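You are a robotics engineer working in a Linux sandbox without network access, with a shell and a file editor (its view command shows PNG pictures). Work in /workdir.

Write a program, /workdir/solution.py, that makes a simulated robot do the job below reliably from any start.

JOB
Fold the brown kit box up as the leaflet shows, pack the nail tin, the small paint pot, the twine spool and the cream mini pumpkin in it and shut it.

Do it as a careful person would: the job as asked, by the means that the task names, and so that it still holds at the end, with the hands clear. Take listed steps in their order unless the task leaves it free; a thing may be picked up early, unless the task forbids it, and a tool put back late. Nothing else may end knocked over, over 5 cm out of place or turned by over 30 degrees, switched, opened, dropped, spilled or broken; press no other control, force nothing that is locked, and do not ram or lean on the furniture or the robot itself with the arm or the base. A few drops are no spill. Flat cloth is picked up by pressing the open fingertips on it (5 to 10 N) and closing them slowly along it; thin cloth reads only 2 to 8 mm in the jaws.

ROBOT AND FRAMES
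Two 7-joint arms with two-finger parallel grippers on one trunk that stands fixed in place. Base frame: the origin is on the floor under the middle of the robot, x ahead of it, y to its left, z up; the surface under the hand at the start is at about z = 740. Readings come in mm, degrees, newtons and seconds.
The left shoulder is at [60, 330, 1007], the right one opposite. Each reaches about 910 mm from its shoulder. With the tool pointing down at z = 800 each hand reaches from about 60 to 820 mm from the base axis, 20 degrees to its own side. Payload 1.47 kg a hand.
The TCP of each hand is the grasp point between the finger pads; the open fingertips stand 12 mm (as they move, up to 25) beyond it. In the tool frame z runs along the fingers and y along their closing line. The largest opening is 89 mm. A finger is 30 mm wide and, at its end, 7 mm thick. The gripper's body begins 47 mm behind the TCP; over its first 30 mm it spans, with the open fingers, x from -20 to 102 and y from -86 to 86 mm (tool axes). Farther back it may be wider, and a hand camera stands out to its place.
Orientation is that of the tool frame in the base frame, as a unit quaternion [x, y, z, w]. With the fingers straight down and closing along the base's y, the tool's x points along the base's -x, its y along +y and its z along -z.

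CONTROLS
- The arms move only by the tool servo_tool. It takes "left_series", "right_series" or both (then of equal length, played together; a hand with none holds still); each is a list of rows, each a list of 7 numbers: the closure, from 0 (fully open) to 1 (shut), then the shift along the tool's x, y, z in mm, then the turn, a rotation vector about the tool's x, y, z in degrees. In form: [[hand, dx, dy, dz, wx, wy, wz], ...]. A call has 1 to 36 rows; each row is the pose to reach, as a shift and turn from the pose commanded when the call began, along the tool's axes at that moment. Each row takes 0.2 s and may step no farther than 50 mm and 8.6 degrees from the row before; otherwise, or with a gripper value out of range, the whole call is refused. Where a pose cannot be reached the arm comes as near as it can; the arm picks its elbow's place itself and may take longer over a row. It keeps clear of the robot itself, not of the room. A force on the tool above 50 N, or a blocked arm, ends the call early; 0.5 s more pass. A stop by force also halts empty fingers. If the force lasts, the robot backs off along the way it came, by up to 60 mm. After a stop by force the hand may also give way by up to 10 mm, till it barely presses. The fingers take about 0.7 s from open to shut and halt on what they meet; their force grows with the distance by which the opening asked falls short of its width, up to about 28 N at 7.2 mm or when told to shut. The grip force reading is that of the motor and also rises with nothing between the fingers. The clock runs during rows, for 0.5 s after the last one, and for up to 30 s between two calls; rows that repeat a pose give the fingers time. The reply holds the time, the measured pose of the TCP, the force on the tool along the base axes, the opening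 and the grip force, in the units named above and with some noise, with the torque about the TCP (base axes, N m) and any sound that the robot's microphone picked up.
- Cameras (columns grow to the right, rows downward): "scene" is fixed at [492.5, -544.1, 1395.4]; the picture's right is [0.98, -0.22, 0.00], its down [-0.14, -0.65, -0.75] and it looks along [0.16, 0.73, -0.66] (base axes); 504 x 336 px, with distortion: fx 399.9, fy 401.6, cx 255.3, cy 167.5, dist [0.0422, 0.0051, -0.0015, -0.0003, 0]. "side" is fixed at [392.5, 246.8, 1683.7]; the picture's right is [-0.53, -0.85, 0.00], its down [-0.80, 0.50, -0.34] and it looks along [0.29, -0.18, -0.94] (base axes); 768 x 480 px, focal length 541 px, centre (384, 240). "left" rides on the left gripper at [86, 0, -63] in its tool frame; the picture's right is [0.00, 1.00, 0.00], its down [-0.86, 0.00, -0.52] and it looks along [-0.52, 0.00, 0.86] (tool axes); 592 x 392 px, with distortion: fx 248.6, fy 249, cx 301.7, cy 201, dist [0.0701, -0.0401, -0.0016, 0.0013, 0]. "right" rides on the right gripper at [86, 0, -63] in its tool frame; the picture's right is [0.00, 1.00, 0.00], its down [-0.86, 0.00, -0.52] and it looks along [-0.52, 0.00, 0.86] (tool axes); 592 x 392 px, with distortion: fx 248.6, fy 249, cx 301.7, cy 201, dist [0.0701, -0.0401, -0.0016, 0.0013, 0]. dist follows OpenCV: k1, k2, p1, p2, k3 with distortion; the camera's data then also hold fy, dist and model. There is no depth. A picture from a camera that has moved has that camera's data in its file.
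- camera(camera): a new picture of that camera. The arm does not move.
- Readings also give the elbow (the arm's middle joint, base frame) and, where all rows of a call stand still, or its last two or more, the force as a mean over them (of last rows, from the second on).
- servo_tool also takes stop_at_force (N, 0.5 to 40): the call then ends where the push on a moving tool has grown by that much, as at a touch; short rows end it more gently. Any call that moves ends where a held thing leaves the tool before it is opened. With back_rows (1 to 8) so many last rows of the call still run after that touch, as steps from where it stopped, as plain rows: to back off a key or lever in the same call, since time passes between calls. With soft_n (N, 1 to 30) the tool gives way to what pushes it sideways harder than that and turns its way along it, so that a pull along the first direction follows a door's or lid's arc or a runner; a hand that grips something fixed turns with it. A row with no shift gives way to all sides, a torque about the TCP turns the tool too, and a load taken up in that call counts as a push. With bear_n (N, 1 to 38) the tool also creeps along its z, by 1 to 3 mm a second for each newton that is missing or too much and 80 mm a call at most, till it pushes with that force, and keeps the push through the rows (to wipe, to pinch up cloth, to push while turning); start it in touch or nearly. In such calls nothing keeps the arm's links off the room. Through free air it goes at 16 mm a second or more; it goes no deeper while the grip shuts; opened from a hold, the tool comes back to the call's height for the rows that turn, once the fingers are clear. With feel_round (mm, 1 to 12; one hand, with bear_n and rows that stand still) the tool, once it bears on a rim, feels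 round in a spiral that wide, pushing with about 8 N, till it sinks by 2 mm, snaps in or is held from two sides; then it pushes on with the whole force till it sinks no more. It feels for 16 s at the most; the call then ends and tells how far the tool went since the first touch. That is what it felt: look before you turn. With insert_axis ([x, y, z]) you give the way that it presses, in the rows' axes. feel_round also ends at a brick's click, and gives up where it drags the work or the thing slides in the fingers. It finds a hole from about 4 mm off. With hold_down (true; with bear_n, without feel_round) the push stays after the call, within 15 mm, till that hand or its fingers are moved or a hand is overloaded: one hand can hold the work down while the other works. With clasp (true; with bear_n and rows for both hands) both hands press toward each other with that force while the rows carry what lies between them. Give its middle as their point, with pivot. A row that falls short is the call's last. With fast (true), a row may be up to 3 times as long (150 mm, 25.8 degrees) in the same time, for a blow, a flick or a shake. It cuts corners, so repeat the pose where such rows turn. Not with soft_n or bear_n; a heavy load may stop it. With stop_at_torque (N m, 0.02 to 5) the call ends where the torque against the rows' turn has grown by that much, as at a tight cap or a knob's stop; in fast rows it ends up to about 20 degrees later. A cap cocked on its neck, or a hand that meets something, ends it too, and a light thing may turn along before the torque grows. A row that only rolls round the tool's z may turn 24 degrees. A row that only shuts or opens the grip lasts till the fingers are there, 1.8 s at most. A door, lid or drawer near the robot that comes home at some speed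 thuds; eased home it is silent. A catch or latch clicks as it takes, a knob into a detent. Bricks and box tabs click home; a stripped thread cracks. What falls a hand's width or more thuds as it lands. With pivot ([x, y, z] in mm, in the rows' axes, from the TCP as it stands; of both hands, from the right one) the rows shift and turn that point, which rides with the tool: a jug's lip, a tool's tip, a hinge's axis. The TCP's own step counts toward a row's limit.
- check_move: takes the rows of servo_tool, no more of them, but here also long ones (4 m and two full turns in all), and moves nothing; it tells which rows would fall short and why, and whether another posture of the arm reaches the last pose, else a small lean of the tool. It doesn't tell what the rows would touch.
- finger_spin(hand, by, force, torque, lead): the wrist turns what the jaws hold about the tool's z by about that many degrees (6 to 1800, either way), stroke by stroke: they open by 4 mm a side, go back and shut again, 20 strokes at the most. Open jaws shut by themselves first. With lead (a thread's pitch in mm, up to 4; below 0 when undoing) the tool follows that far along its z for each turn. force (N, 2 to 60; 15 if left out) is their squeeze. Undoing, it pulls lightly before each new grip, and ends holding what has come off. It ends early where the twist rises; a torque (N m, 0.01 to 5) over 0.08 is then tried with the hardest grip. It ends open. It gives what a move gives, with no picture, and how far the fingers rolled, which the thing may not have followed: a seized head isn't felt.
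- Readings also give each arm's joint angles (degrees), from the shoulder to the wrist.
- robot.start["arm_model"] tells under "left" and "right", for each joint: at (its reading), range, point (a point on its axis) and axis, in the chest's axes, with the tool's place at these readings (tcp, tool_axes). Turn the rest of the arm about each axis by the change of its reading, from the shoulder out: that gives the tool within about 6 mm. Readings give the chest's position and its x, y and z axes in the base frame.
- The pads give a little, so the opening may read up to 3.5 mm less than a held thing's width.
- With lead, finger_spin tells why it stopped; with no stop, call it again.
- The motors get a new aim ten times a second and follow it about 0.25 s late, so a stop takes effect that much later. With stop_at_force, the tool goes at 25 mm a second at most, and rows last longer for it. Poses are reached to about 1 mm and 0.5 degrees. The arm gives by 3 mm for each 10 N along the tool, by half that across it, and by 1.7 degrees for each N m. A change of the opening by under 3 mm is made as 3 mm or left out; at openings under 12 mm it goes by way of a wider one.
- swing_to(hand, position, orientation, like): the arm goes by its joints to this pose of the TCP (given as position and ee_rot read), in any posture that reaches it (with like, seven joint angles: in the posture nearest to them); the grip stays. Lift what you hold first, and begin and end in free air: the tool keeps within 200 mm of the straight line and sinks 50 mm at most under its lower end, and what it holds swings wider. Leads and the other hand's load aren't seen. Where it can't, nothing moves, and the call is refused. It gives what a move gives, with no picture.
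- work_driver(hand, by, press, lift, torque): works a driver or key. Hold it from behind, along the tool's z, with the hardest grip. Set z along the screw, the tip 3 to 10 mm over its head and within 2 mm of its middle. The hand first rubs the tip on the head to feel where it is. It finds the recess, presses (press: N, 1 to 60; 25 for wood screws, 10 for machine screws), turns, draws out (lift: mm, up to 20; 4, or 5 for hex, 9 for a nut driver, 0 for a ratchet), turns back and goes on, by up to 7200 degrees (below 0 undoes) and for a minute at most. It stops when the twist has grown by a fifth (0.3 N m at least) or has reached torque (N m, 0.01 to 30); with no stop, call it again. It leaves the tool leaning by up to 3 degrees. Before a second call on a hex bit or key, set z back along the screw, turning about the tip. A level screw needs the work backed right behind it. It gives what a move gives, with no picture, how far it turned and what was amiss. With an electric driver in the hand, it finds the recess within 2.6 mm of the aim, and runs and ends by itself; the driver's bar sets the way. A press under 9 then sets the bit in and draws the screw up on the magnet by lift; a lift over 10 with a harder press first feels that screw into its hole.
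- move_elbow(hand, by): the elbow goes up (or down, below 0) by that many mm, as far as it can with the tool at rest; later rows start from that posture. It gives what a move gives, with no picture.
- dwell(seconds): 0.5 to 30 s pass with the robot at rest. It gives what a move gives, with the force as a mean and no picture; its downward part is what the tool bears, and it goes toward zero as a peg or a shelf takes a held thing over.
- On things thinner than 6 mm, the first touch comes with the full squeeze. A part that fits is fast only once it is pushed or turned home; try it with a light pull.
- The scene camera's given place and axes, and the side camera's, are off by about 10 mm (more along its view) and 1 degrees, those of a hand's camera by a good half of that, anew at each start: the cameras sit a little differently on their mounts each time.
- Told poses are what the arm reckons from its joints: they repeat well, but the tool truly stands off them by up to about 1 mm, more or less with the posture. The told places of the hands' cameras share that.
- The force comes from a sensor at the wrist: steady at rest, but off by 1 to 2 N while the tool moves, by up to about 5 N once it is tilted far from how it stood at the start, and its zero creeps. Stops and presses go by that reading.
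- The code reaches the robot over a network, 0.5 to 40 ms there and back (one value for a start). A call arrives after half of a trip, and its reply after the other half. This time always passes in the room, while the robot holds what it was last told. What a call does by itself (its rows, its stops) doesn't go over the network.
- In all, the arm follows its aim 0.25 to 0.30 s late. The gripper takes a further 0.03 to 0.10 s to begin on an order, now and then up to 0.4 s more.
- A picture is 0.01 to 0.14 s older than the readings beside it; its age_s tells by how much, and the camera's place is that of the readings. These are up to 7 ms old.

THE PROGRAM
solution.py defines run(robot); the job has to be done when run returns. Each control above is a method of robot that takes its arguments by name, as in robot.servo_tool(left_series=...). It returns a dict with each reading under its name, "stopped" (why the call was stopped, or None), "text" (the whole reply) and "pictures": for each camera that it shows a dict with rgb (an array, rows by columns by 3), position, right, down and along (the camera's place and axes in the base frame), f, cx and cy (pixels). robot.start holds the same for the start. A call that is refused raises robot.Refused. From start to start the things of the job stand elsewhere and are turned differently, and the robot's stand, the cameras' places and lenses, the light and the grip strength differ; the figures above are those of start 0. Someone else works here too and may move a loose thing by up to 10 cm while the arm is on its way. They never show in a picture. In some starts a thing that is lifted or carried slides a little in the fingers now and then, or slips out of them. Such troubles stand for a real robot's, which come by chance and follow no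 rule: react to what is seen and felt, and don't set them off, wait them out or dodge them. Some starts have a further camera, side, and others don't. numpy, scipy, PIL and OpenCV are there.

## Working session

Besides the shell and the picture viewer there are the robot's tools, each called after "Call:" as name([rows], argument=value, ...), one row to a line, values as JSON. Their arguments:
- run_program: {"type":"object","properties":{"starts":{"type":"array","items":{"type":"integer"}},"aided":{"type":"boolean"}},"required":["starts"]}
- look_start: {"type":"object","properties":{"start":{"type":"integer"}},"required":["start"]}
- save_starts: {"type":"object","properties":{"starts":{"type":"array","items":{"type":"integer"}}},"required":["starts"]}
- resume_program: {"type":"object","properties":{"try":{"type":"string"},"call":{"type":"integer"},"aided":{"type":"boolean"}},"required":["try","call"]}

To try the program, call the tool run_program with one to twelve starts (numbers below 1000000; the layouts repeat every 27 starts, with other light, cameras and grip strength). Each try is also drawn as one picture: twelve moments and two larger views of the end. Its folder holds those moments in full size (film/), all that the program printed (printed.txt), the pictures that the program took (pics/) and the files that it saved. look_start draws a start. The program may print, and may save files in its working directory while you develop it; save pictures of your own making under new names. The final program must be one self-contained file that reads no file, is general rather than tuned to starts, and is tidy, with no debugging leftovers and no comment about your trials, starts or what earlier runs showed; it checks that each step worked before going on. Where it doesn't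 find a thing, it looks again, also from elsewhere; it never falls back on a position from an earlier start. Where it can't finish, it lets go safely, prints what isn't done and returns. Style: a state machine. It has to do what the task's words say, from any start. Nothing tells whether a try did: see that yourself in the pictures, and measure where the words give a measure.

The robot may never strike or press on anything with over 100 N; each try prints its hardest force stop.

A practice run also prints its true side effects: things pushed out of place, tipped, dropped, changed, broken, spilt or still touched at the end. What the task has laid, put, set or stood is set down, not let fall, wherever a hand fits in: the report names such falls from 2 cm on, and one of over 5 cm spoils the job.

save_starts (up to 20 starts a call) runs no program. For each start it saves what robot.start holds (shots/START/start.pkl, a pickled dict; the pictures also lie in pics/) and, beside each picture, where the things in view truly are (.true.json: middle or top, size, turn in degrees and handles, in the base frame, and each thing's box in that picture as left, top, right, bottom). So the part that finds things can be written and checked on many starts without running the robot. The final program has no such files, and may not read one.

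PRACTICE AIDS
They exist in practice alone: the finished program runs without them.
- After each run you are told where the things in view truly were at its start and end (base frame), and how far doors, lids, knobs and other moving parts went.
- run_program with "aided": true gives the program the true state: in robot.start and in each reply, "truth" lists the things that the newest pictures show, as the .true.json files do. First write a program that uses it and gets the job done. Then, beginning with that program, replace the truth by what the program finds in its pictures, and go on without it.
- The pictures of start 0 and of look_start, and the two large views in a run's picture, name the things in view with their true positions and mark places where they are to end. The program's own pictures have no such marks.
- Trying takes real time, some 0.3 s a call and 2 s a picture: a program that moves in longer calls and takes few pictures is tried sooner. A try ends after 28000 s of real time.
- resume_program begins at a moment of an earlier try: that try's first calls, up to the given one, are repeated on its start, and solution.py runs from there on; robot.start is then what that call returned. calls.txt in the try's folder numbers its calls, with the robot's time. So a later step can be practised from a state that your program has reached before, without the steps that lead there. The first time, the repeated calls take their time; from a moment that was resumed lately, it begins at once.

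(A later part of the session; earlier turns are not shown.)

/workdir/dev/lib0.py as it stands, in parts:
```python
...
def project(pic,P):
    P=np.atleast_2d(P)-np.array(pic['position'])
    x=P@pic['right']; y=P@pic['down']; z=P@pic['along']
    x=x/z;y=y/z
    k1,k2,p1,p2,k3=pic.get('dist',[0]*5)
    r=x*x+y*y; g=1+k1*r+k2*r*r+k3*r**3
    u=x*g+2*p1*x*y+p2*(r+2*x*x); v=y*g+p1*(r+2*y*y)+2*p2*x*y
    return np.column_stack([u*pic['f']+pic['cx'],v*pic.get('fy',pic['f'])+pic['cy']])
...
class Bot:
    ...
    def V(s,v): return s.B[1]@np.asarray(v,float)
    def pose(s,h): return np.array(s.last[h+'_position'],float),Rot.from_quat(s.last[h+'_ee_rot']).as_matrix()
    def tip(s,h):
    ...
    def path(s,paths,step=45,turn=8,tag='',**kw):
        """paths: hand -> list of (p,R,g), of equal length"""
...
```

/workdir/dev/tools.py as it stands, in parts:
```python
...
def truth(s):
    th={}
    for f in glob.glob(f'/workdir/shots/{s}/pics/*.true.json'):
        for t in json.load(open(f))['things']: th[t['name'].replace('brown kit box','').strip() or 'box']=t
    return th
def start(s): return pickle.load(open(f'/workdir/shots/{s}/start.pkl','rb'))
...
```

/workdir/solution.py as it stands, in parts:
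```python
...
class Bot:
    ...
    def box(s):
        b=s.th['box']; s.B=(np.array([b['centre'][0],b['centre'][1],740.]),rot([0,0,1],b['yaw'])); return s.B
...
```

```bash
cd /workdir
python3 - <<'EOF'
import sys; sys.path.insert(0,'dev')
from tools import *
S=2.4
def view(pic,h,plane,off,a=(-130,130),z=(-240,40)):
    st=pic['state']; p=np.array(st[h+'_position']); R=Rot.from_quat(st[h+'_ee_rot']).as_matrix()
    A,Z=np.meshgrid(np.arange(*a,1/S),np.arange(*z,1/S))
    L=np.stack([A,0*A+off,Z] if plane=='x' else [0*A+off,A,Z],-1).reshape(-1,3)
    uv=project(pic,L@R.T+p).reshape(*A.shape,2).astype(np.float32)
    im=cv2.remap(pic['rgb'][...,::-1].copy(),uv[...,0],uv[...,1],cv2.INTER_CUBIC)
    im=(255*(im/255.)**.6).astype(np.uint8)
    for k in range(-120,130,20): x=int((k-a[0])*S); im[::4,x]=(255,0,0); cv2.putText(im,str(k),(x,10),0,.35,(255,0,0))
    for k in range(-220,40,20): y=int((k-z[0])*S); im[y,::4]=(255,0,0); cv2.putText(im,str(k),(0,y),0,.35,(255,0,0))
    return im
L=lambda n:pickle.load(open(f'runs/004_start4/{n}.pkl','rb'))
cv2.imwrite('pics/a.png',np.hstack([view(L('grip0'),'left','x',0),view(L('grip4'),'left','y',-10),view(L('blank0'),'right','y',15)]))
EOF
```

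```text
(no output)
```

View /workdir/pics/a.png

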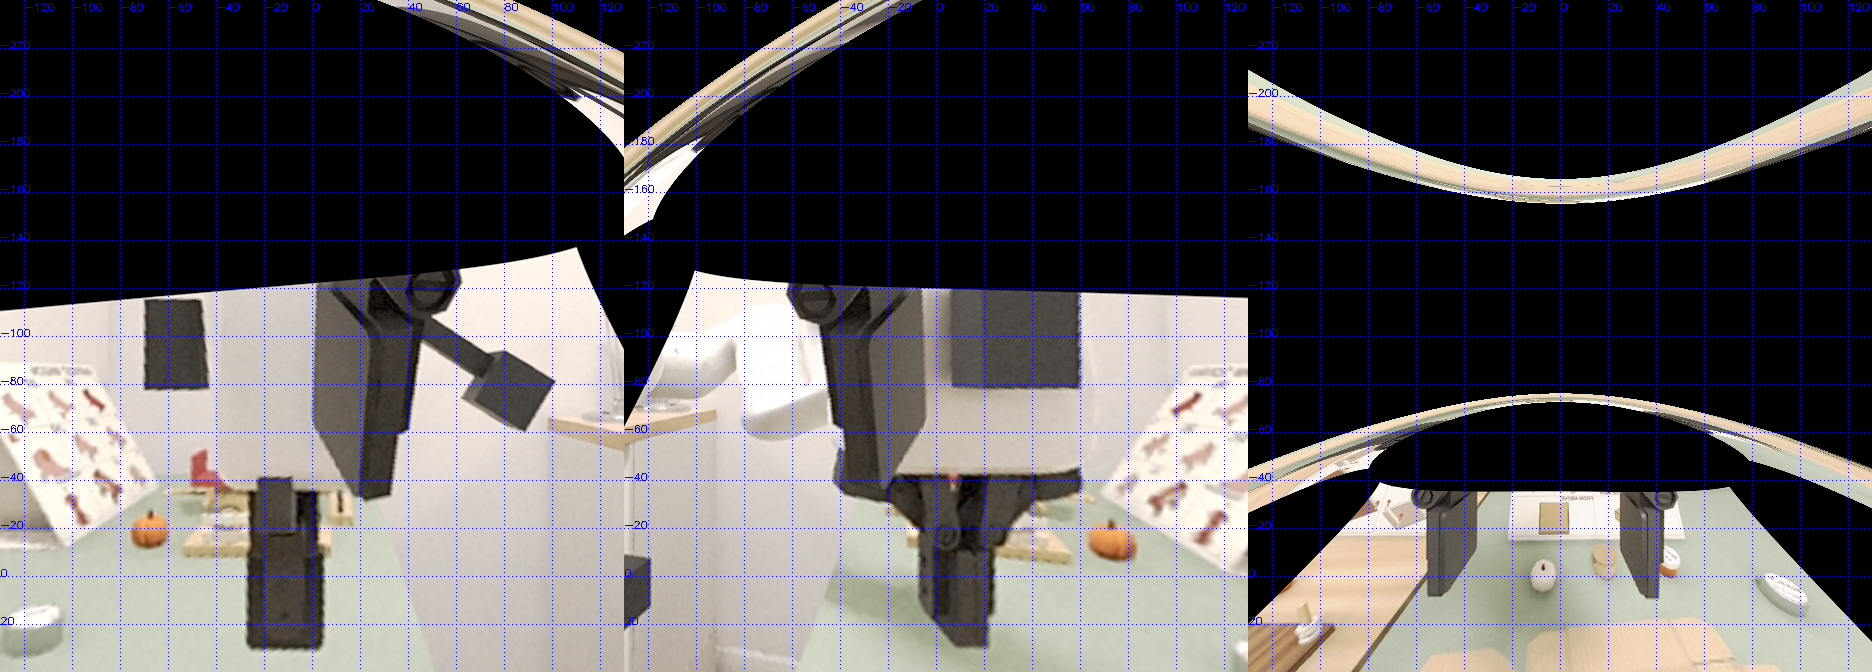

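```bash
cd /workdir; ls; cat dev/lib0.py; cat dev/tools.py; ls runs
```

```text
dev
pics
runs
shots
solution.py
start0
import numpy as np, cv2, pickle
from scipy.spatial.transform import Rotation as Rot, Slerp
np.set_printoptions(precision=1, suppress=True, linewidth=200)
def unit(v):
    v=np.asarray(v,float); return v/np.linalg.norm(v)
def frame(z,y):
    z=unit(z); y=np.asarray(y,float); y=unit(y-z*(y@z)); return np.column_stack([np.cross(y,z),y,z])
def frame_zx(z,x):
    z=unit(z); x=np.asarray(x,float); x=unit(x-z*(x@z)); return np.column_stack([x,np.cross(z,x),z])
def rot(axis,deg): return Rot.from_rotvec(unit(axis)*np.radians(deg)).as_matrix()
def project(pic,P):
    P=np.atleast_2d(P)-np.array(pic['position'])
    x=P@pic['right']; y=P@pic['down']; z=P@pic['along']
    x=x/z;y=y/z
    k1,k2,p1,p2,k3=pic.get('dist',[0]*5)
    r=x*x+y*y; g=1+k1*r+k2*r*r+k3*r**3
    u=x*g+2*p1*x*y+p2*(r+2*x*x); v=y*g+p1*(r+2*y*y)+2*p2*x*y
    return np.column_stack([u*pic['f']+pic['cx'],v*pic.get('fy',pic['f'])+pic['cy']])
def rays(pic,uv):
    K=np.array([[pic['f'],0,pic['cx']],[0,pic.get('fy',pic['f']),pic['cy']],[0,0,1.]])
    n=cv2.undistortPoints(np.atleast_2d(uv).astype(float).reshape(-1,1,2),K,np.array(pic.get('dist',[0]*5),float)).reshape(-1,2)
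    return n[:,:1]*pic['right']+n[:,1:]*pic['down']+np.array(pic['along'])
def on_plane(pic,uv,z):
    d=rays(pic,uv); o=np.array(pic['position']); return o+d*((z-o[2])/d[:,2:])

HANDS=('left','right')
CAM=np.array([86.,0,-63])
def tip_z(g):
    w=88.9*(1-g); s=(w/2+26.0-35)/55.0
    return 59.1+55*np.sqrt(1-s*s)+61-150
class Bot:
    def __init__(s,robot):
        s.r=robot; s.last=robot.start; s.cmd={}; s.grip={}; s.n=0
        for h in HANDS:
            s.cmd[h]=s.pose(h); s.grip[h]=float(np.clip(1-s.last[h+'_gripper_width']/88.8,0,1))
            if s.grip[h]>.97: s.grip[h]=1.
        s.th={}; s.take(robot.start); s.B=None
    def take(s,rep):
        t=rep.get('truth')
        if t:
            if isinstance(t,dict): t=t.get('things',t)
            for x in t: s.th[x['name'].replace('brown kit box','').strip() or 'box']=dict(x,seen=rep.get('time',s.last['time']))
    def box(s):
        b=s.th['box']; s.B=(np.array([b['centre'][0],b['centre'][1],740.]),rot([0,0,1],b['yaw'])); return s.B
    def W(s,p): return s.B[0]+s.B[1]@np.asarray(p,float)
    def V(s,v): return s.B[1]@np.asarray(v,float)
    def pose(s,h): return np.array(s.last[h+'_position'],float),Rot.from_quat(s.last[h+'_ee_rot']).as_matrix()
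    def tip(s,h):
        p,R=s.pose(h); return s.B[1].T@(p+R[:,2]*tip_z(1-s.last[h+'_gripper_width']/88.9)-s.B[0])
    def force(s,h): return s.B[1].T@np.array(s.last[h+'_force'])
    def log(s,tag,hs=HANDS):
        o=f"{s.n} {s.last['time']:.1f} {tag}"
        for h in hs:
            if s.B is not None: o+=f" | {h[0]} tip{s.tip(h)} F{s.force(h)} w{s.last[h+'_gripper_width']}"
            else: o+=f" | {h[0]} {s.pose(h)[0]}"
        extra=[l for l in s.last['text'].split('\n') if not l.startswith(('left_','right_','time','chest')) and 'joints allow' not in l]
        print(o,*[e[:170] for e in extra])
    def path(s,paths,step=45,turn=8,tag='',**kw):
        """paths: hand -> list of (p,R,g), of equal length"""
        hs=list(paths); dense={h:[] for h in hs}; prev={h:(*s.cmd[h],s.grip[h]) for h in hs}
        for i in range(len(paths[hs[0]])):
            n=1; cur={}
            for h in hs:
                p,R,g=paths[h][i]; p0,R0,g0=prev[h]
                p=p0 if p is None else np.array(p,float); R=R0 if R is None else R; g=g0 if g is None else g
                rv=Rot.from_matrix(R0.T@R).as_rotvec(); cur[h]=(p,R,g,rv)
                n=int(max(n,np.ceil(np.linalg.norm(p-p0)/step),np.ceil(np.degrees(np.linalg.norm(rv))/turn)))
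            for h in hs:
                p,R,g,rv=cur[h]; p0,R0,g0=prev[h]
                for k in range(1,n+1): dense[h].append((p0+(p-p0)*k/n,R0@Rot.from_rotvec(rv*k/n).as_matrix(),g))
                prev[h]=(p,R,g)
        N=len(dense[hs[0]]); i=0
        while i<N:
            j=i; rows={h:[] for h in hs}
            while j<N and j-i<36:
                new={h:[dense[h][j][2],*(s.cmd[h][1].T@(dense[h][j][0]-s.cmd[h][0])),*Rot.from_matrix(s.cmd[h][1].T@dense[h][j][1]).as_rotvec(degrees=True)] for h in hs}
                if j>i and any(np.linalg.norm(new[h][4:])>150 or np.linalg.norm(np.subtract(new[h][4:],rows[h][-1][4:]))>8.55 for h in hs): break
                for h in hs: rows[h].append([float(v) for v in new[h]])
                j+=1
            s.last=s.r.servo_tool(**{h+'_series':rows[h] for h in hs},**kw); s.n+=1; s.take(s.last)
            bad=s.last['stopped'] or 'out of reach' in s.last['text'] or kw.get('bear_n') or kw.get('soft_n')
            for h in hs:
                s.cmd[h]=s.pose(h) if bad else dense[h][j-1][:2]; s.grip[h]=dense[h][j-1][2]
            i=j
            if bad or i==N: s.log(tag,hs)
            if bad: break
        return s.last
    def go(s,h,p,R=None,g=None,**kw): return s.path({h:[(p,R,g)]},**kw)
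    def tp(s,h,tip,R=None,g=None):
        """box-frame fingertip pose -> waypoint"""
        Rw=s.cmd[h][1] if R is None else s.B[1]@R
        return (s.W(tip)-Rw[:,2]*tip_z(s.grip[h] if g is None else g),Rw,g)
    def tgo(s,h,tip,R=None,g=None,**kw): return s.path({h:[s.tp(h,tip,R,g)]},**kw)
    def swing(s,h,p,R,like=None):
        kw={} if like is None else dict(like=list(map(float,like)))
        s.last=s.r.swing_to(hand=h,position=list(map(float,p)),orientation=list(map(float,Rot.from_matrix(R).as_quat())),**kw); s.n+=1
        s.cmd[h]=s.pose(h); s.log('swing '+str(np.array(s.last[h+'_joint angles'])),[h])
    def snap(s,c,name=None):
        rep=s.r.camera(camera=c); s.n+=1; s.take(rep); pic=rep['pictures'][c]
        if name: pickle.dump(dict(pic,state={k:v for k,v in s.last.items() if k!='pictures'},truth=rep.get('truth')),open(name+'.pkl','wb'))
        s.seen=rep
        return pic
    def angles(s,*cams):
        for c in cams or ('side',): s.snap(c)
        t=max(x['seen'] for x in s.th.values())
        print('   ',s.th['box']['centre'],s.th['box']['yaw'],s.th['box'].get('tilt'),{n:x['now'] for n,x in s.th.items() if 'now' in x and x['seen']>t-.3 and abs(x['now'])>0.4})

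    def creep(s,h,tip,d,lim,n=20,tag='creep'):
        tip=np.array(tip,float); d=np.array(d,float); f0=s.force(h)
        for i in range(n):
            tip=tip+d; s.tgo(h,tip,tag=tag)
            if -(s.force(h)-f0)@unit(d)>lim: break
        return tip
import sys,json,glob; sys.path.insert(0,'/workdir/dev')
from lib0 import *
def truth(s):
    th={}
    for f in glob.glob(f'/workdir/shots/{s}/pics/*.true.json'):
        for t in json.load(open(f))['things']: th[t['name'].replace('brown kit box','').strip() or 'box']=t
    return th
def start(s): return pickle.load(open(f'/workdir/shots/{s}/start.pkl','rb'))
def topview(pic,S=.5,z=741,x=(300,1000),y=(-550,700)):
    xs=np.arange(x[1],x[0],-1/S); ys=np.arange(y[1],y[0],-1/S)
    X,Y=np.meshgrid(xs,ys,indexing='ij'); P=np.stack([X,Y,0*X+z],-1).reshape(-1,3)
    uv=project(pic,P).reshape(*X.shape,2).astype(np.float32)
    im=cv2.remap(pic['rgb'][...,::-1].copy(),uv[...,0],uv[...,1],cv2.INTER_LINEAR)
    for xx in range(x[0],x[1],100): cv2.line(im,(0,int((x[1]-xx)*S)),(im.shape[1],int((x[1]-xx)*S)),(255,0,0),1); cv2.putText(im,str(xx),(0,int((x[1]-xx)*S)),0,.4,(255,0,0))
    for yy in range(-400,y[1],200): cv2.line(im,(int((y[1]-yy)*S),0),(int((y[1]-yy)*S),im.shape[0]),(255,0,0),1); cv2.putText(im,str(yy),(int((y[1]-yy)*S),10),0,.4,(255,0,0))
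    return im
def sheet(ims,n):
    ims=list(ims)+[ims[0]*0]*(-len(ims)%n)
    return np.vstack([np.hstack(ims[i:i+n]) for i in range(0,len(ims),n)])
003_start0
004_start4
005_start15
006_start15
007_start15
008_start15
009_start15
010_start15
011_start15
012_start15
013_start15
```

View /workdir/start0/pics/000_scene.png

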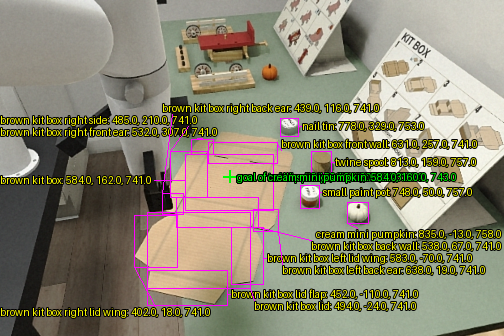

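```bash
cd /workdir; tail -n +108 solution.py; cat runs/013_start15/calls.txt | cut -c1-150 | head -40; python3 -c "
import pickle,json
s=pickle.load(open('shots/15/start.pkl','rb')); print(s.keys()); print(json.dumps(s['arm_model']))"
```

```text
    def creep(s,h,tip,d,lim,n=20,tag='creep'):
        tip=np.array(tip,float); d=np.array(d,float); f0=s.force(h)
        for i in range(n):
            tip=tip+d; s.tgo(h,tip,tag=tag)
            if -(s.force(h)-f0)@unit(d)>lim: break
        return tip
def run(robot):
    b=Bot(robot); b.snap('side'); b.box()
    Y=-55
    def R_(ph): return frame_zx([np.sin(np.radians(ph)),0,-np.cos(np.radians(ph))],[0,-1,0])
    def pad(c,ph,g=0):
        R=R_(ph); out=R[:,1]*np.sign(-R[0,1])
        return b.tp('left',np.array(c)-out*44.5*(1-g),R,g)
    def at(th,r=36):
        ph=np.interp(th,[0,60,90],[20,30,35]); t=np.radians(th)
        return pad([-(86.5+r*np.cos(t)+1.5*np.sin(t)),Y,1.5+r*np.sin(t)-1.5*np.cos(t)],ph)
    def sweep(a,c): b.path({'left':[at(t) for t in np.linspace(a,c,int(abs(a-c)/8)+2)]},tag=f'to {c}'); b.angles()
    sweep(20,138); sweep(138,45)
    for n in (10,30,60):
        sweep(45,138)
        for k in range(max(1,n//30)): robot.dwell(seconds=min(n,30))
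        b.go('left',None,tag=f'dwelt {n}'); sweep(138,45)
    robot.dwell(seconds=20); b.angles()
1 3.2 s servo_tool
2 6.2 s servo_tool
3 7.2 s servo_tool
4 7.9 s servo_tool
5 8.7 s servo_tool
6 9.4 s servo_tool
7 11.2 s servo_tool
8 12.1 s servo_tool
9 13.6 s servo_tool
10 13.6 s camera
11 15.2 s servo_tool
12 15.9 s servo_tool
13 16.7 s servo_tool
14 17.5 s servo_tool
15 17.5 s camera
16 18.9 s servo_tool
17 23.7 s swing_to
18 25.9 s servo_tool
19 26.6 s servo_tool
20 27.4 s servo_tool
21 28.1 s servo_tool
22 28.1 s camera
23 28.9 s servo_tool
24 29.7 s servo_tool
25 29.7 s camera
26 30.5 s servo_tool
27 32.0 s servo_tool
28 32.1 s camera
29 33.4 s servo_tool
30 33.4 s camera
31 35.0 s servo_tool
32 35.0 s camera
33 37.2 s servo_tool
34 37.2 s camera
35 40.0 s servo_tool
36 40.0 s camera
37 43.8 s servo_tool
38 43.8 s camera
39 47.0 s servo_tool
40 47.0 s camera
dict_keys(['stopped', 'text', 'time', 'left_position', 'left_ee_rot', 'left_force', 'left_ft_torque', 'left_gripper_width', 'left_gripper_force', 'left_joint angles', 'left_elbow', 'right_position', 'right_ee_rot', 'right_force', 'right_ft_torque', 'right_gripper_width', 'right_gripper_force', 'right_joint angles', 'right_elbow', 'chest position', 'chest axes', 'pictures', 'arm_model'])
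{"left": {"at": [78.69, -30.36, -59.39, 127.32, -27.1, 71.37, -147.43], "range": [[-175.0, 175.0], [-116.0, 118.0], [-175.0, 175.0], [-3.0, 181.0], [-175.0, 175.0], [-95.0, 178.0], [-175.0, 175.0]], "point": [[60.0, 330.0, 0.0], [60.0, 330.0, 0.0], [31.0, 475.2, 252.8], [79.8, 461.5, 266.3], [391.3, 305.4, 222.5], [391.3, 305.4, 222.5], [455.4, 264.3, 125.6]], "axis": [[0.0, 0.0, -1.0], [0.9806, 0.1962, 0.0], [0.0991, -0.4956, -0.8629], [0.3537, 0.8281, -0.435], [-0.7998, 0.5089, 0.3185], [0.5358, 0.8443, -0.0036], [0.0011, 0.0035, 1.0]], "slides": [false, false, false, false, false, false, false], "tcp": [455.2, 263.8, -24.2], "tool_axes": [[-1.0, -0.0029, 0.0011], [-0.0029, 1.0, -0.0035], [-0.0011, -0.0035, -1.0]]}, "right": {"at": [47.18, -8.61, -18.22, 118.67, -2.92, 69.56, -149.96], "range": [[-175.0, 175.0], [-116.0, 118.0], [-175.0, 175.0], [-3.0, 181.0], [-175.0, 175.0], [-95.0, 178.0], [-175.0, 175.0]], "point": [[60.0, -330.0, 0.0], [60.0, -330.0, 0.0], [30.2, -362.2, 289.7], [75.7, -337.2, 297.2], [378.5, -165.7, 249.9], [378.5, -165.7, 249.9], [444.3, -127.6, 152.9]], "axis": [[0.0, 0.0, 1.0], [-0.7335, 0.6797, 0.0], [-0.1017, -0.1098, 0.9887], [-0.4866, 0.8724, 0.0468], [0.8101, 0.4707, -0.3496], [-0.5026, 0.8645, -0.0009], [0.0, -0.001, -1.0]], "slides": [false, false, false, false, false, false, false], "tcp": [444.3, -127.7, 3.1], "tool_axes": [[-1.0, -0.0023, 0.0], [-0.0023, 1.0, -0.001], [0.0, -0.001, -1.0]]}}
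```

```bash
cd /workdir; python3 -c "
import sys; sys.path.insert(0,'dev')
from tools import *
for s in range(27):
    t=truth(s); b=t['box']
    its=[t[n]['centre'][:2] if 'centre' in t[n] else t[n]['top'][:2] for n in ('nail tin','small paint pot','twine spool','cream mini pumpkin')]
    print(s,[round(x) for x in b['centre'][:2]],round(b['yaw']),[[round(x) for x in i] for i in its])
print(truth(15).keys())
print(truth(15)['lid'])
"; ls pics
```

```text
0 [584, 162] 154 [[778, 329], [748, 50], [813, 159], [835, -13]]
1 [566, 70] -10 [[787, 191], [812, 28], [768, -116], [606, -188]]
2 [596, 140] 169 [[722, 450], [796, 221], [817, 28], [782, -93]]
3 [609, -6] -5 [[789, 147], [821, 68], [809, -97], [758, -210]]
4 [588, 112] 175 [[755, 387], [804, 223], [806, 101], [781, -18]]
5 [613, 75] 162 [[801, 246], [773, -63], [743, -185], [855, -82]]
6 [575, 189] 164 [[814, 194], [691, -50], [781, 76], [810, -169]]
7 [534, -58] 177 [[828, 58], [743, 19], [794, -303], [790, -132]]
8 [548, 202] 2 [[794, 368], [758, 76], [691, -98], [739, 244]]
9 [580, 142] -170 [[751, 357], [819, -66], [807, 36], [792, 194]]
10 [592, 137] -178 [[716, 389], [806, 219], [792, -3], [830, -107]]
11 [626, 138] 176 [[862, 126], [818, -27], [838, -103], [808, -196]]
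12 [594, -2] 21 [[836, 32], [761, 181], [831, -187], [738, -250]]
13 [554, 136] 180 [[755, 171], [803, 68], [797, -6], [825, -102]]
14 [577, 128] 159 [[814, 141], [817, 226], [789, 30], [696, -69]]
15 [544, 51] 169 [[733, 9], [772, 210], [787, 92], [818, -106]]
16 [595, 48] 20 [[744, 214], [813, -30], [806, 67], [714, -199]]
17 [598, 99] 30 [[773, 195], [818, -23], [829, 51], [810, -172]]
18 [632, 261] 179 [[817, 202], [811, 123], [846, 44], [793, -105]]
19 [578, -30] 148 [[730, 176], [839, -61], [744, -299], [699, -219]]
20 [542, 124] 151 [[759, 126], [694, -68], [782, 38], [744, 324]]
21 [594, 58] 21 [[868, 193], [793, 215], [758, 141], [819, 0]]
22 [622, 29] 158 [[859, 278], [881, 130], [809, -138], [812, -34]]
23 [538, 95] 142 [[775, 65], [701, -55], [719, -201], [832, -14]]
24 [615, 147] -178 [[812, 201], [793, -7], [829, -145], [827, -230]]
25 [545, 227] -164 [[775, 431], [769, 177], [803, -49], [783, 38]]
26 [536, 78] 159 [[750, 350], [775, 268], [825, 107], [798, 10]]
dict_keys(['box', 'nail tin', 'inside', 'small paint pot', 'twine spool', 'cream mini pumpkin', 'right front ear', 'right lid wing', 'inner wall', 'lid', 'wall top', 'front wall', 'right back ear', 'back wall', 'lid flap', 'right side'])
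{'name': 'brown kit box lid', 'centre': [506.0, -151.0, 741.0], 'moves': 'turns', 'axis': [-0.98, 0.18, 0.0], 'pivot': [520.0, -76.0, 741.0], 'now': 0.0, 'shut_open': [90.0, 0.0], 'box': [-57, 87, 53, 229]}
a.png
bl.png
blank.png
grip.png
leaf0.png
leaf1.png
leaf2.png
leaf3.png
side0.png
side1.png
side2.png
top.png
```

```bash
mkdir -p /workdir/dev && cd /workdir && cat > dev/a_base.py <<'EOF'
import numpy as np
import cv2
from scipy.optimize import least_squares
from scipy.spatial.transform import Rotation

TABLE = 740.0
HANDS = ("left", "right")
U, V, Z = np.eye(3)
OPEN = 88.9


class Trouble(Exception):
    """A step did not work."""


# ---------------------------------------------------------------- geometry

def sind(degrees):
    return np.sin(np.radians(degrees))


def cosd(degrees):
    return np.cos(np.radians(degrees))


def unit(vector):
    vector = np.asarray(vector, float)
    return vector / np.linalg.norm(vector)


def turn(axis, degrees):
    return Rotation.from_rotvec(unit(axis) * np.radians(degrees)).as_matrix()


def leaning(toward, degrees):
    """The fingers' direction when the hand's top leans toward a level direction."""
    return -Z * cosd(degrees) - unit(toward) * sind(degrees)


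def steps(first, last, most):
    return np.linspace(first, last, int(np.ceil(abs(last - first) / most)) + 1)


def fingertip(width):
    """How far the fingertips stand beyond the TCP at this opening."""
    return np.sqrt(55.0 ** 2 - (width / 2 - 9) ** 2) - 29.9


class Pose:
    """A TCP pose in the base frame, with the jaws' opening."""

    def __init__(self, position, axes, width):
        self.position, self.axes, self.width = np.array(position, float), np.array(axes, float), width

    def shifted(self, by):
        return Pose(self.position + by, self.axes, self.width)

    def opened(self, width):
        return Pose(self.position, self.axes, width)


class Frame:
    """Axes on the table. For the box: u across it, v toward its lid, z up. It may be mirrored."""

    def __init__(self, x, y, heading, mirror=1):
        self.origin, self.heading, self.mirror = np.array([x, y, TABLE]), heading, mirror
        self.axes = turn(Z, heading) @ np.diag([1.0, mirror, 1.0])

    def to_base(self, points):
        return self.origin + np.asarray(points, float) @ self.axes.T

    def from_base(self, points):
        return (np.asarray(points, float) - self.origin) @ self.axes

    def pose(self, point, along, camera, width=0.0, finger=None):
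        """Puts the fingertips' middle at a point, or the pad's end of the finger on the side `finger`."""
        z = unit(self.axes @ along)
        x = self.axes @ camera
        x = unit(x - z * (x @ z))
        y = np.cross(z, x)
        position = self.to_base(point) - z * fingertip(width)
        if finger is not None:
            position -= y * np.sign(y @ (self.axes @ finger)) * width / 2
        return Pose(position, np.column_stack([x, y, z]), width)


# ---------------------------------------------------------------- the arms

class Arms:
    """Moves the hands through poses and keeps the newest readings."""

    def __init__(self, robot):
        self.robot, self.reading = robot, robot.start
        self.aim = {hand: self.measured(hand) for hand in HANDS}

    def measured(self, hand):
        axes = Rotation.from_quat(self.reading[hand + "_ee_rot"]).as_matrix()
        return Pose(self.reading[hand + "_position"], axes, self.width(hand))

    def width(self, hand):
        return float(np.clip(self.reading[hand + "_gripper_width"], 0, OPEN))

    def force(self, hand):
        return np.array(self.reading[hand + "_force"], float)

    def _rows(self, paths, pace):
        """Splits paths of equal length into rows that go in step."""
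        rows = {hand: [] for hand in paths}
        last = {hand: self.aim[hand] for hand in paths}
        for goals in zip(*paths.values()):
            goals = dict(zip(paths, goals))
            spin = {hand: Rotation.from_matrix(last[hand].axes.T @ goals[hand].axes).as_rotvec() for hand in paths}
            count = max(max(np.linalg.norm(goals[hand].position - last[hand].position) / pace,
                            np.degrees(np.linalg.norm(spin[hand])) / 7.5, 1) for hand in paths)
            count = int(np.ceil(count - 1e-6))
            for hand, goal in goals.items():
                first = last[hand]
                for part in np.arange(1, count + 1) / count:
                    rows[hand].append(Pose(first.position + part * (goal.position - first.position),
                                           first.axes @ Rotation.from_rotvec(part * spin[hand]).as_matrix(),
                                           first.width + part * (goal.width - first.width)))
            last = goals
        return rows

    def _row(self, hand, pose):
        start = self.aim[hand]
        spin = Rotation.from_matrix(start.axes.T @ pose.axes).as_rotvec(degrees=True)
        closure = np.clip(1 - pose.width / OPEN, 0, 1)
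        return [float(value) for value in (closure, *((pose.position - start.position) @ start.axes), *spin)]

    def move_both(self, paths, pace=45.0, **options):
        """Plays the paths; `pace` is the longest step of a row. Tells why it stopped, or None."""
        rows = self._rows(paths, pace)
        while any(rows.values()):
            series = {hand: [self._row(hand, pose) for pose in poses[:36]] for hand, poses in rows.items()}
            spun = np.max([np.linalg.norm(np.array(part)[:, 4:], axis=1) for part in series.values()], axis=0)
            count = int(np.argmax(spun > 90)) if spun.max() > 90 else len(spun)
            self.reading = self.robot.servo_tool(
                **{hand + "_series": part[:count] for hand, part in series.items()}, **options)
            stopped = self.reading["stopped"] or ("out of reach" if "out of reach" in self.reading["text"] else None)
            for hand, poses in rows.items():
                self.aim[hand] = self.measured(hand).opened(poses[count - 1].width) if stopped else poses[count - 1]
                del poses[:count]
            if stopped:
                return stopped
        return None

    def move(self, hand, *poses, **options):
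        return self.move_both({hand: list(poses)}, **options)

    def jaws(self, hand, width):
        return self.move(hand, self.aim[hand].opened(width))

    def wait(self, seconds):
        self.reading = self.robot.dwell(seconds=seconds)

    def posture(self, hand, pose):
        """Joint angles of a relaxed, elbow-up posture for a pose."""
        side = 1 if hand == "left" else -1
        wrist = pose.position - 247 * pose.axes[:, 2]
        ahead, inward = wrist[0] - 60, 330 - side * wrist[1]
        bearing = np.degrees(np.arctan2(inward, ahead))
        camera = np.degrees(np.arctan2(-side * pose.axes[1, 0], pose.axes[0, 0]))
        reach = np.hypot(ahead, inward)
        shoulder, elbow = np.interp(reach, [300, 500, 700], [-25, 5, 65]), np.interp(reach, [300, 500, 700], [140, 110, 25])
        return [bearing, shoulder, 0.0, elbow, 0.0, 180 - shoulder - elbow, (bearing - camera + 180) % 360 - 180]

    def swing(self, hand, pose):
        orientation = Rotation.from_matrix(pose.axes).as_quat()
        self.reading = self.robot.swing_to(hand=hand, position=pose.position.tolist(), orientation=orientation.tolist(),
                                           like=[float(angle) for angle in self.posture(hand, pose)])
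        self.aim[hand] = self.measured(hand).opened(self.aim[hand].width)
EOF
cat > dev/kin.py <<'EOF'
import pickle, numpy as np
from scipy.spatial.transform import Rotation as Rot
from scipy.optimize import least_squares
M=pickle.load(open('/workdir/shots/15/start.pkl','rb'))['arm_model']
def fk(h,q):
    m=M[h]; R=np.eye(3); t=np.zeros(3); pts=[]
    for a,p,ax,qq in zip(m['at'],m['point'],m['axis'],q):
        p=np.array(p); pts.append(R@p+t)
        r=Rot.from_rotvec(np.array(ax)*np.radians(qq-a)).as_matrix()
        t=t+R@(p-r@p); R=R@r
    o=np.array([0,0,1007.1])
    return R@np.array(m['tcp'])+t+o, R@np.array(m['tool_axes']).T, np.array(pts)+o
def ik(h,p,R,q0,w=.02):
    lo,hi=np.array(M[h]['range']).T; q0=np.clip(q0,lo+1,hi-1)
    def f(q):
        a,B,_=fk(h,q); return np.r_[a-p,Rot.from_matrix(B.T@R).as_rotvec(degrees=True)*4,w*(q-q0)]
    r=least_squares(f,q0,bounds=(lo,hi)); return r.x,np.linalg.norm(r.fun[:6])
if __name__=='__main__':
    np.set_printoptions(precision=1,suppress=True)
    for x in (360,460,560,660,740):
        for cam in ([1,0,0],[0,1,0],[0,-1,0]):
            z=np.array([0,0,-1.]); R=np.column_stack([cam,np.cross(z,cam),z])
            print(x,cam,*ik('right',np.array([x,-330,780.]),R,np.array([0,10,0,100,0,70,-90*cam[1]])))
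EOF
python3 dev/kin.py
```

```text
360 [1, 0, 0] [ -0.   -8.4   0.  163.4  -0.   25.    0. ] 0.014415494617183706
360 [0, 1, 0] [ -0.   -8.4   0.  163.4  -0.   25.  -90. ] 0.01441731275355474
360 [0, -1, 0] [ -0.   -8.4   0.  163.4  -0.   25.   90. ] 0.014413658223731123
460 [1, 0, 0] [  0.    7.8   0.  143.5  -0.   28.6   0. ] 0.01163861372323209
460 [0, 1, 0] [  0.    7.8  -0.  143.6  -0.   28.6 -90. ] 0.011640772570077377
460 [0, -1, 0] [  0.    7.8  -0.  143.5  -0.   28.6  90. ] 0.01163642061362882
560 [1, 0, 0] [  0.   22.3  -0.  121.6  -0.   36.    0. ] 0.007868155818364767
560 [0, 1, 0] [  0.   22.3  -0.  121.7  -0.   36.  -90. ] 0.00787085644180226
560 [0, -1, 0] [  0.   22.3  -0.  121.6  -0.   36.   90. ] 0.00786540340516962
660 [1, 0, 0] [ 0.  38.  -0.  95.4 -0.  46.6  0. ] 0.003048919902602416
660 [0, 1, 0] [  0.   38.   -0.   95.4  -0.   46.6 -90. ] 0.0030501484824080392
660 [0, -1, 0] [ 0.  38.  -0.  95.4 -0.  46.6 90. ] 0.003047675735620506
740 [1, 0, 0] [ 0.  54.7  0.  65.8 -0.  59.5  0. ] 0.014451009581886356
740 [0, 1, 0] [  0.   54.7  -0.   65.8  -0.   59.5 -90. ] 0.014431723422373631
740 [0, -1, 0] [ 0.  54.7 -0.  65.8 -0.  59.5 90. ] 0.014470438743162383
```

```bash
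cd /workdir && python3 - <<'EOF'
import re
s=open('dev/a_base.py').read()
s=s.replace("shoulder, elbow = np.interp(reach, [300, 500, 700], [-25, 5, 65]), np.interp(reach, [300, 500, 700], [140, 110, 25])",
"shoulder = np.interp(reach, [300, 600, 700], [-8, 38, 60])\n        elbow = np.interp(reach, [300, 600, 700], [163, 95, 55])")
open('dev/a_base.py','w').write(s)
EOF
cat > dev/z_dev.py <<'EOF'

# ---------------------------------------------------------------- dev harness
import pickle
np.set_printoptions(precision=1, suppress=True, linewidth=200)
SHORT={'left side':'sL','right side':'sR','left front ear':'feL','right front ear':'feR','left back ear':'beL','right back ear':'beR','front wall':'front','wall top':'top','inner wall':'inner','back wall':'back','lid':'lid','left lid wing':'wL','right lid wing':'wR','lid flap':'flap'}
class Dev:
    def __init__(s,job):
        s.job=job; s.th={}; s.take(job.arms.robot.start); job.dev=s; s.quiet=False
        a=job.arms; mb=a.move_both
        def move_both(paths,*k,**kw):
            r=mb(paths,*k,**kw)
            ex=[l[:200] for l in a.reading['text'].split('\n') if not l.startswith(('left_','right_','time','chest')) and 'joints allow' not in l]
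            if r or ex: s.log('!! '+str(r)+' '+' / '.join(ex),list(paths))
            return r
        a.move_both=move_both
        for h in HANDS:
            if a.aim[h].width<2.5: a.aim[h].width=0.
    def take(s,rep):
        t=rep.get('truth')
        if t:
            if isinstance(t,dict): t=t.get('things',t)
            for x in t: s.th[x['name'].replace('brown kit box','').strip() or 'box']=dict(x,seen=rep.get('time',s.job.arms.reading['time']))
    def snap(s,c,name=None):
        rep=s.job.arms.robot.camera(camera=c); s.take(rep); pic=rep['pictures'][c]
        if name: pickle.dump(dict(pic,state={k:v for k,v in s.job.arms.reading.items() if k!='pictures'},truth=rep.get('truth')),open(name+'.pkl','wb'))
        return pic
    def frame(s,c='side'):
        if c: s.snap(c)
        b=s.th['box']; yaw=b['yaw']; m=1 if cosd(yaw)>0 else -1
        f=Frame(b['centre'][0],b['centre'][1],(yaw if m>0 else yaw%360-180),m); s.job.set_box(f); return f
    def angles(s,*cams,tag=''):
        for c in cams or ('side',): s.snap(c)
        t=max(x['seen'] for x in s.th.values()); b=s.th['box']
        print('  ',tag,[round(v) for v in b['centre']],b['yaw'],b.get('tilt',''),' '.join(f"{SHORT.get(n,n)}={x['now']:.0f}" for n,x in s.th.items() if 'now' in x and x['seen']>t-.3 and abs(x['now'])>0.5))
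    def log(s,tag,hs=HANDS):
        a=s.job.arms; B=s.job.box; o=f"{a.reading['time']:.1f} {tag}"
        for h in ([hs] if isinstance(hs,str) else hs):
            m=a.measured(h); o+=f" |{h[0]} tip{B.from_base(m.position+m.axes[:,2]*fingertip(m.width))} F{a.force(h)@B.axes} w{m.width:.1f}"
        print(o)
    def joints(s,h): print('   q',h,np.array(s.job.arms.reading[h+'_joint angles']).round())
EOF
cat > dev/c_job.py <<'EOF'

# ---------------------------------------------------------------- the job

SIDE_HINGE, END_HINGE, EAR_HINGE, CARD, WALL = 86.5, 81.5, 78.3, 3.0, 48.0
CLEAR = 115.0


class Job:
    def __init__(self, robot):
        self.arms = Arms(robot)
        self.box = None

    def set_box(self, frame):
        self.box = frame
        self.lid_hand, self.front_hand = HANDS if frame.mirror > 0 else HANDS[::-1]

    def outward(self, hand):
        """The direction along the box toward this hand's end."""
        return V if hand == self.lid_hand else -V

    def press(self, hand, pose, force):
        """Goes down to a pose that just touches, then on till the hand bears about this force."""
        arms = self.arms
        arms.move(hand, pose.shifted(10 * Z))
        free, depth = arms.force(hand)[2], force / 6
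        for _ in range(5):
            arms.move(hand, pose.shifted(-depth * Z), pace=6)
            borne = arms.force(hand)[2] - free
            self.dev.log(f'press {depth:.1f} {borne:.1f}',hand)
            if borne > 0.85 * force:
                return
            depth += min((force - borne) / 3, 5)
        raise Trouble("nothing under the fingers to press on")

    def rise(self, hand, height=CLEAR):
        aim = self.arms.aim[hand]
        tips = aim.position[2] + aim.axes[2, 2] * fingertip(aim.width) - TABLE
        if tips < height:
            self.arms.move(hand, aim.shifted(8 * Z), aim.shifted((height - tips) * Z))

    def park(self, hand):
        self.rise(hand)
        side = 1 if hand == "left" else -1
        self.arms.swing(hand, Frame(430, 330 * side, 0).pose(220 * Z, -Z, U, self.arms.aim[hand].width))

    def drag(self, hand, goal):
        """Slides the flat blank to another place with two fingertips on its bottom."""
        arms = self.arms
        arms.swing(hand, self.box.pose(CLEAR * Z, -Z, U, OPEN))
        self.press(hand, self.box.pose(CARD * Z, -Z, U, OPEN), 9)
        depth = self.box.pose(CARD * Z, -Z, U, OPEN).position[2] - arms.aim[hand].position[2]
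        arms.move(hand, goal.pose((CARD - depth) * Z, -Z, U, OPEN), pace=20)
        self.rise(hand)

    def hold_down(self, hand, u=0.0):
        """Holds the box's bottom down with shut fingers that lean out of the other hand's way."""
        out = self.outward(hand)
        pose = self.box.pose(u * U + 32 * out + 6.5 * Z, leaning(out, 30), U)
        self.arms.swing(hand, pose.shifted(CLEAR * Z))
        self.press(hand, pose, 21)

    def peel(self, hand, hinge, out, length, camera, low=-0.6, push=6.0, top=25):
        """Lifts a panel's edge off the table by the grip of one pad on it, so that it stays a little raised."""
        def at(angle, push, rise):
            radius = length - push
            point = hinge + out * radius * cosd(angle) + Z * (low + radius * sind(angle) + rise)
            return self.box.pose(point, leaning(out, 3 - 0.35 * angle), camera, OPEN, out)
        arms = self.arms
        arms.move(hand, at(0, -8, 30), at(0, -8, 8))
        arms.move(hand, at(0, -8, 0), pace=4); self.dev.log('down',hand)
        arms.move(hand, at(0, push, 0), pace=4); self.dev.log('push',hand)
        for a0,a1 in ((0,top/2),(top/2,top)):
            arms.move(hand, *[at(angle, push, min(angle / 2, 2.5)) for angle in steps(a0, a1, 4)[1:]]); self.dev.log('up',hand); self.dev.angles()
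        arms.move(hand, at(top, -14, 2.5)); self.dev.angles()
EOF
cat > dev/mk.sh <<'EOF'
#!/bin/bash
# usage: dev/mk.sh < test run
cd /workdir; cat dev/a_base.py $(ls dev/b_*.py 2>/dev/null) dev/c_job.py dev/z_dev.py > solution.py; cat >> solution.py; python3 -c "import ast;ast.parse(open('/workdir/solution.py').read())"
EOF
chmod +x dev/mk.sh; dev/mk.sh <<'EOF'
def run(robot):
    j=Job(robot); d=Dev(j); d.frame(None); a=j.arms
    FH,LH=j.front_hand,j.lid_hand
    j.park(FH); d.joints(FH)
    j.drag(LH,Frame(515,60,0,-1)); d.joints(LH)
    d.frame(); d.angles()
    j.hold_down(LH,10); d.joints(LH)
    a.swing(FH,j.box.pose([140,-45,CLEAR],-Z,-V,OPEN,U)); d.joints(FH)
    j.peel(FH,np.array([SIDE_HINGE,-45,0]),U,48.5,-V)
EOF
```

```text
(no output)
```

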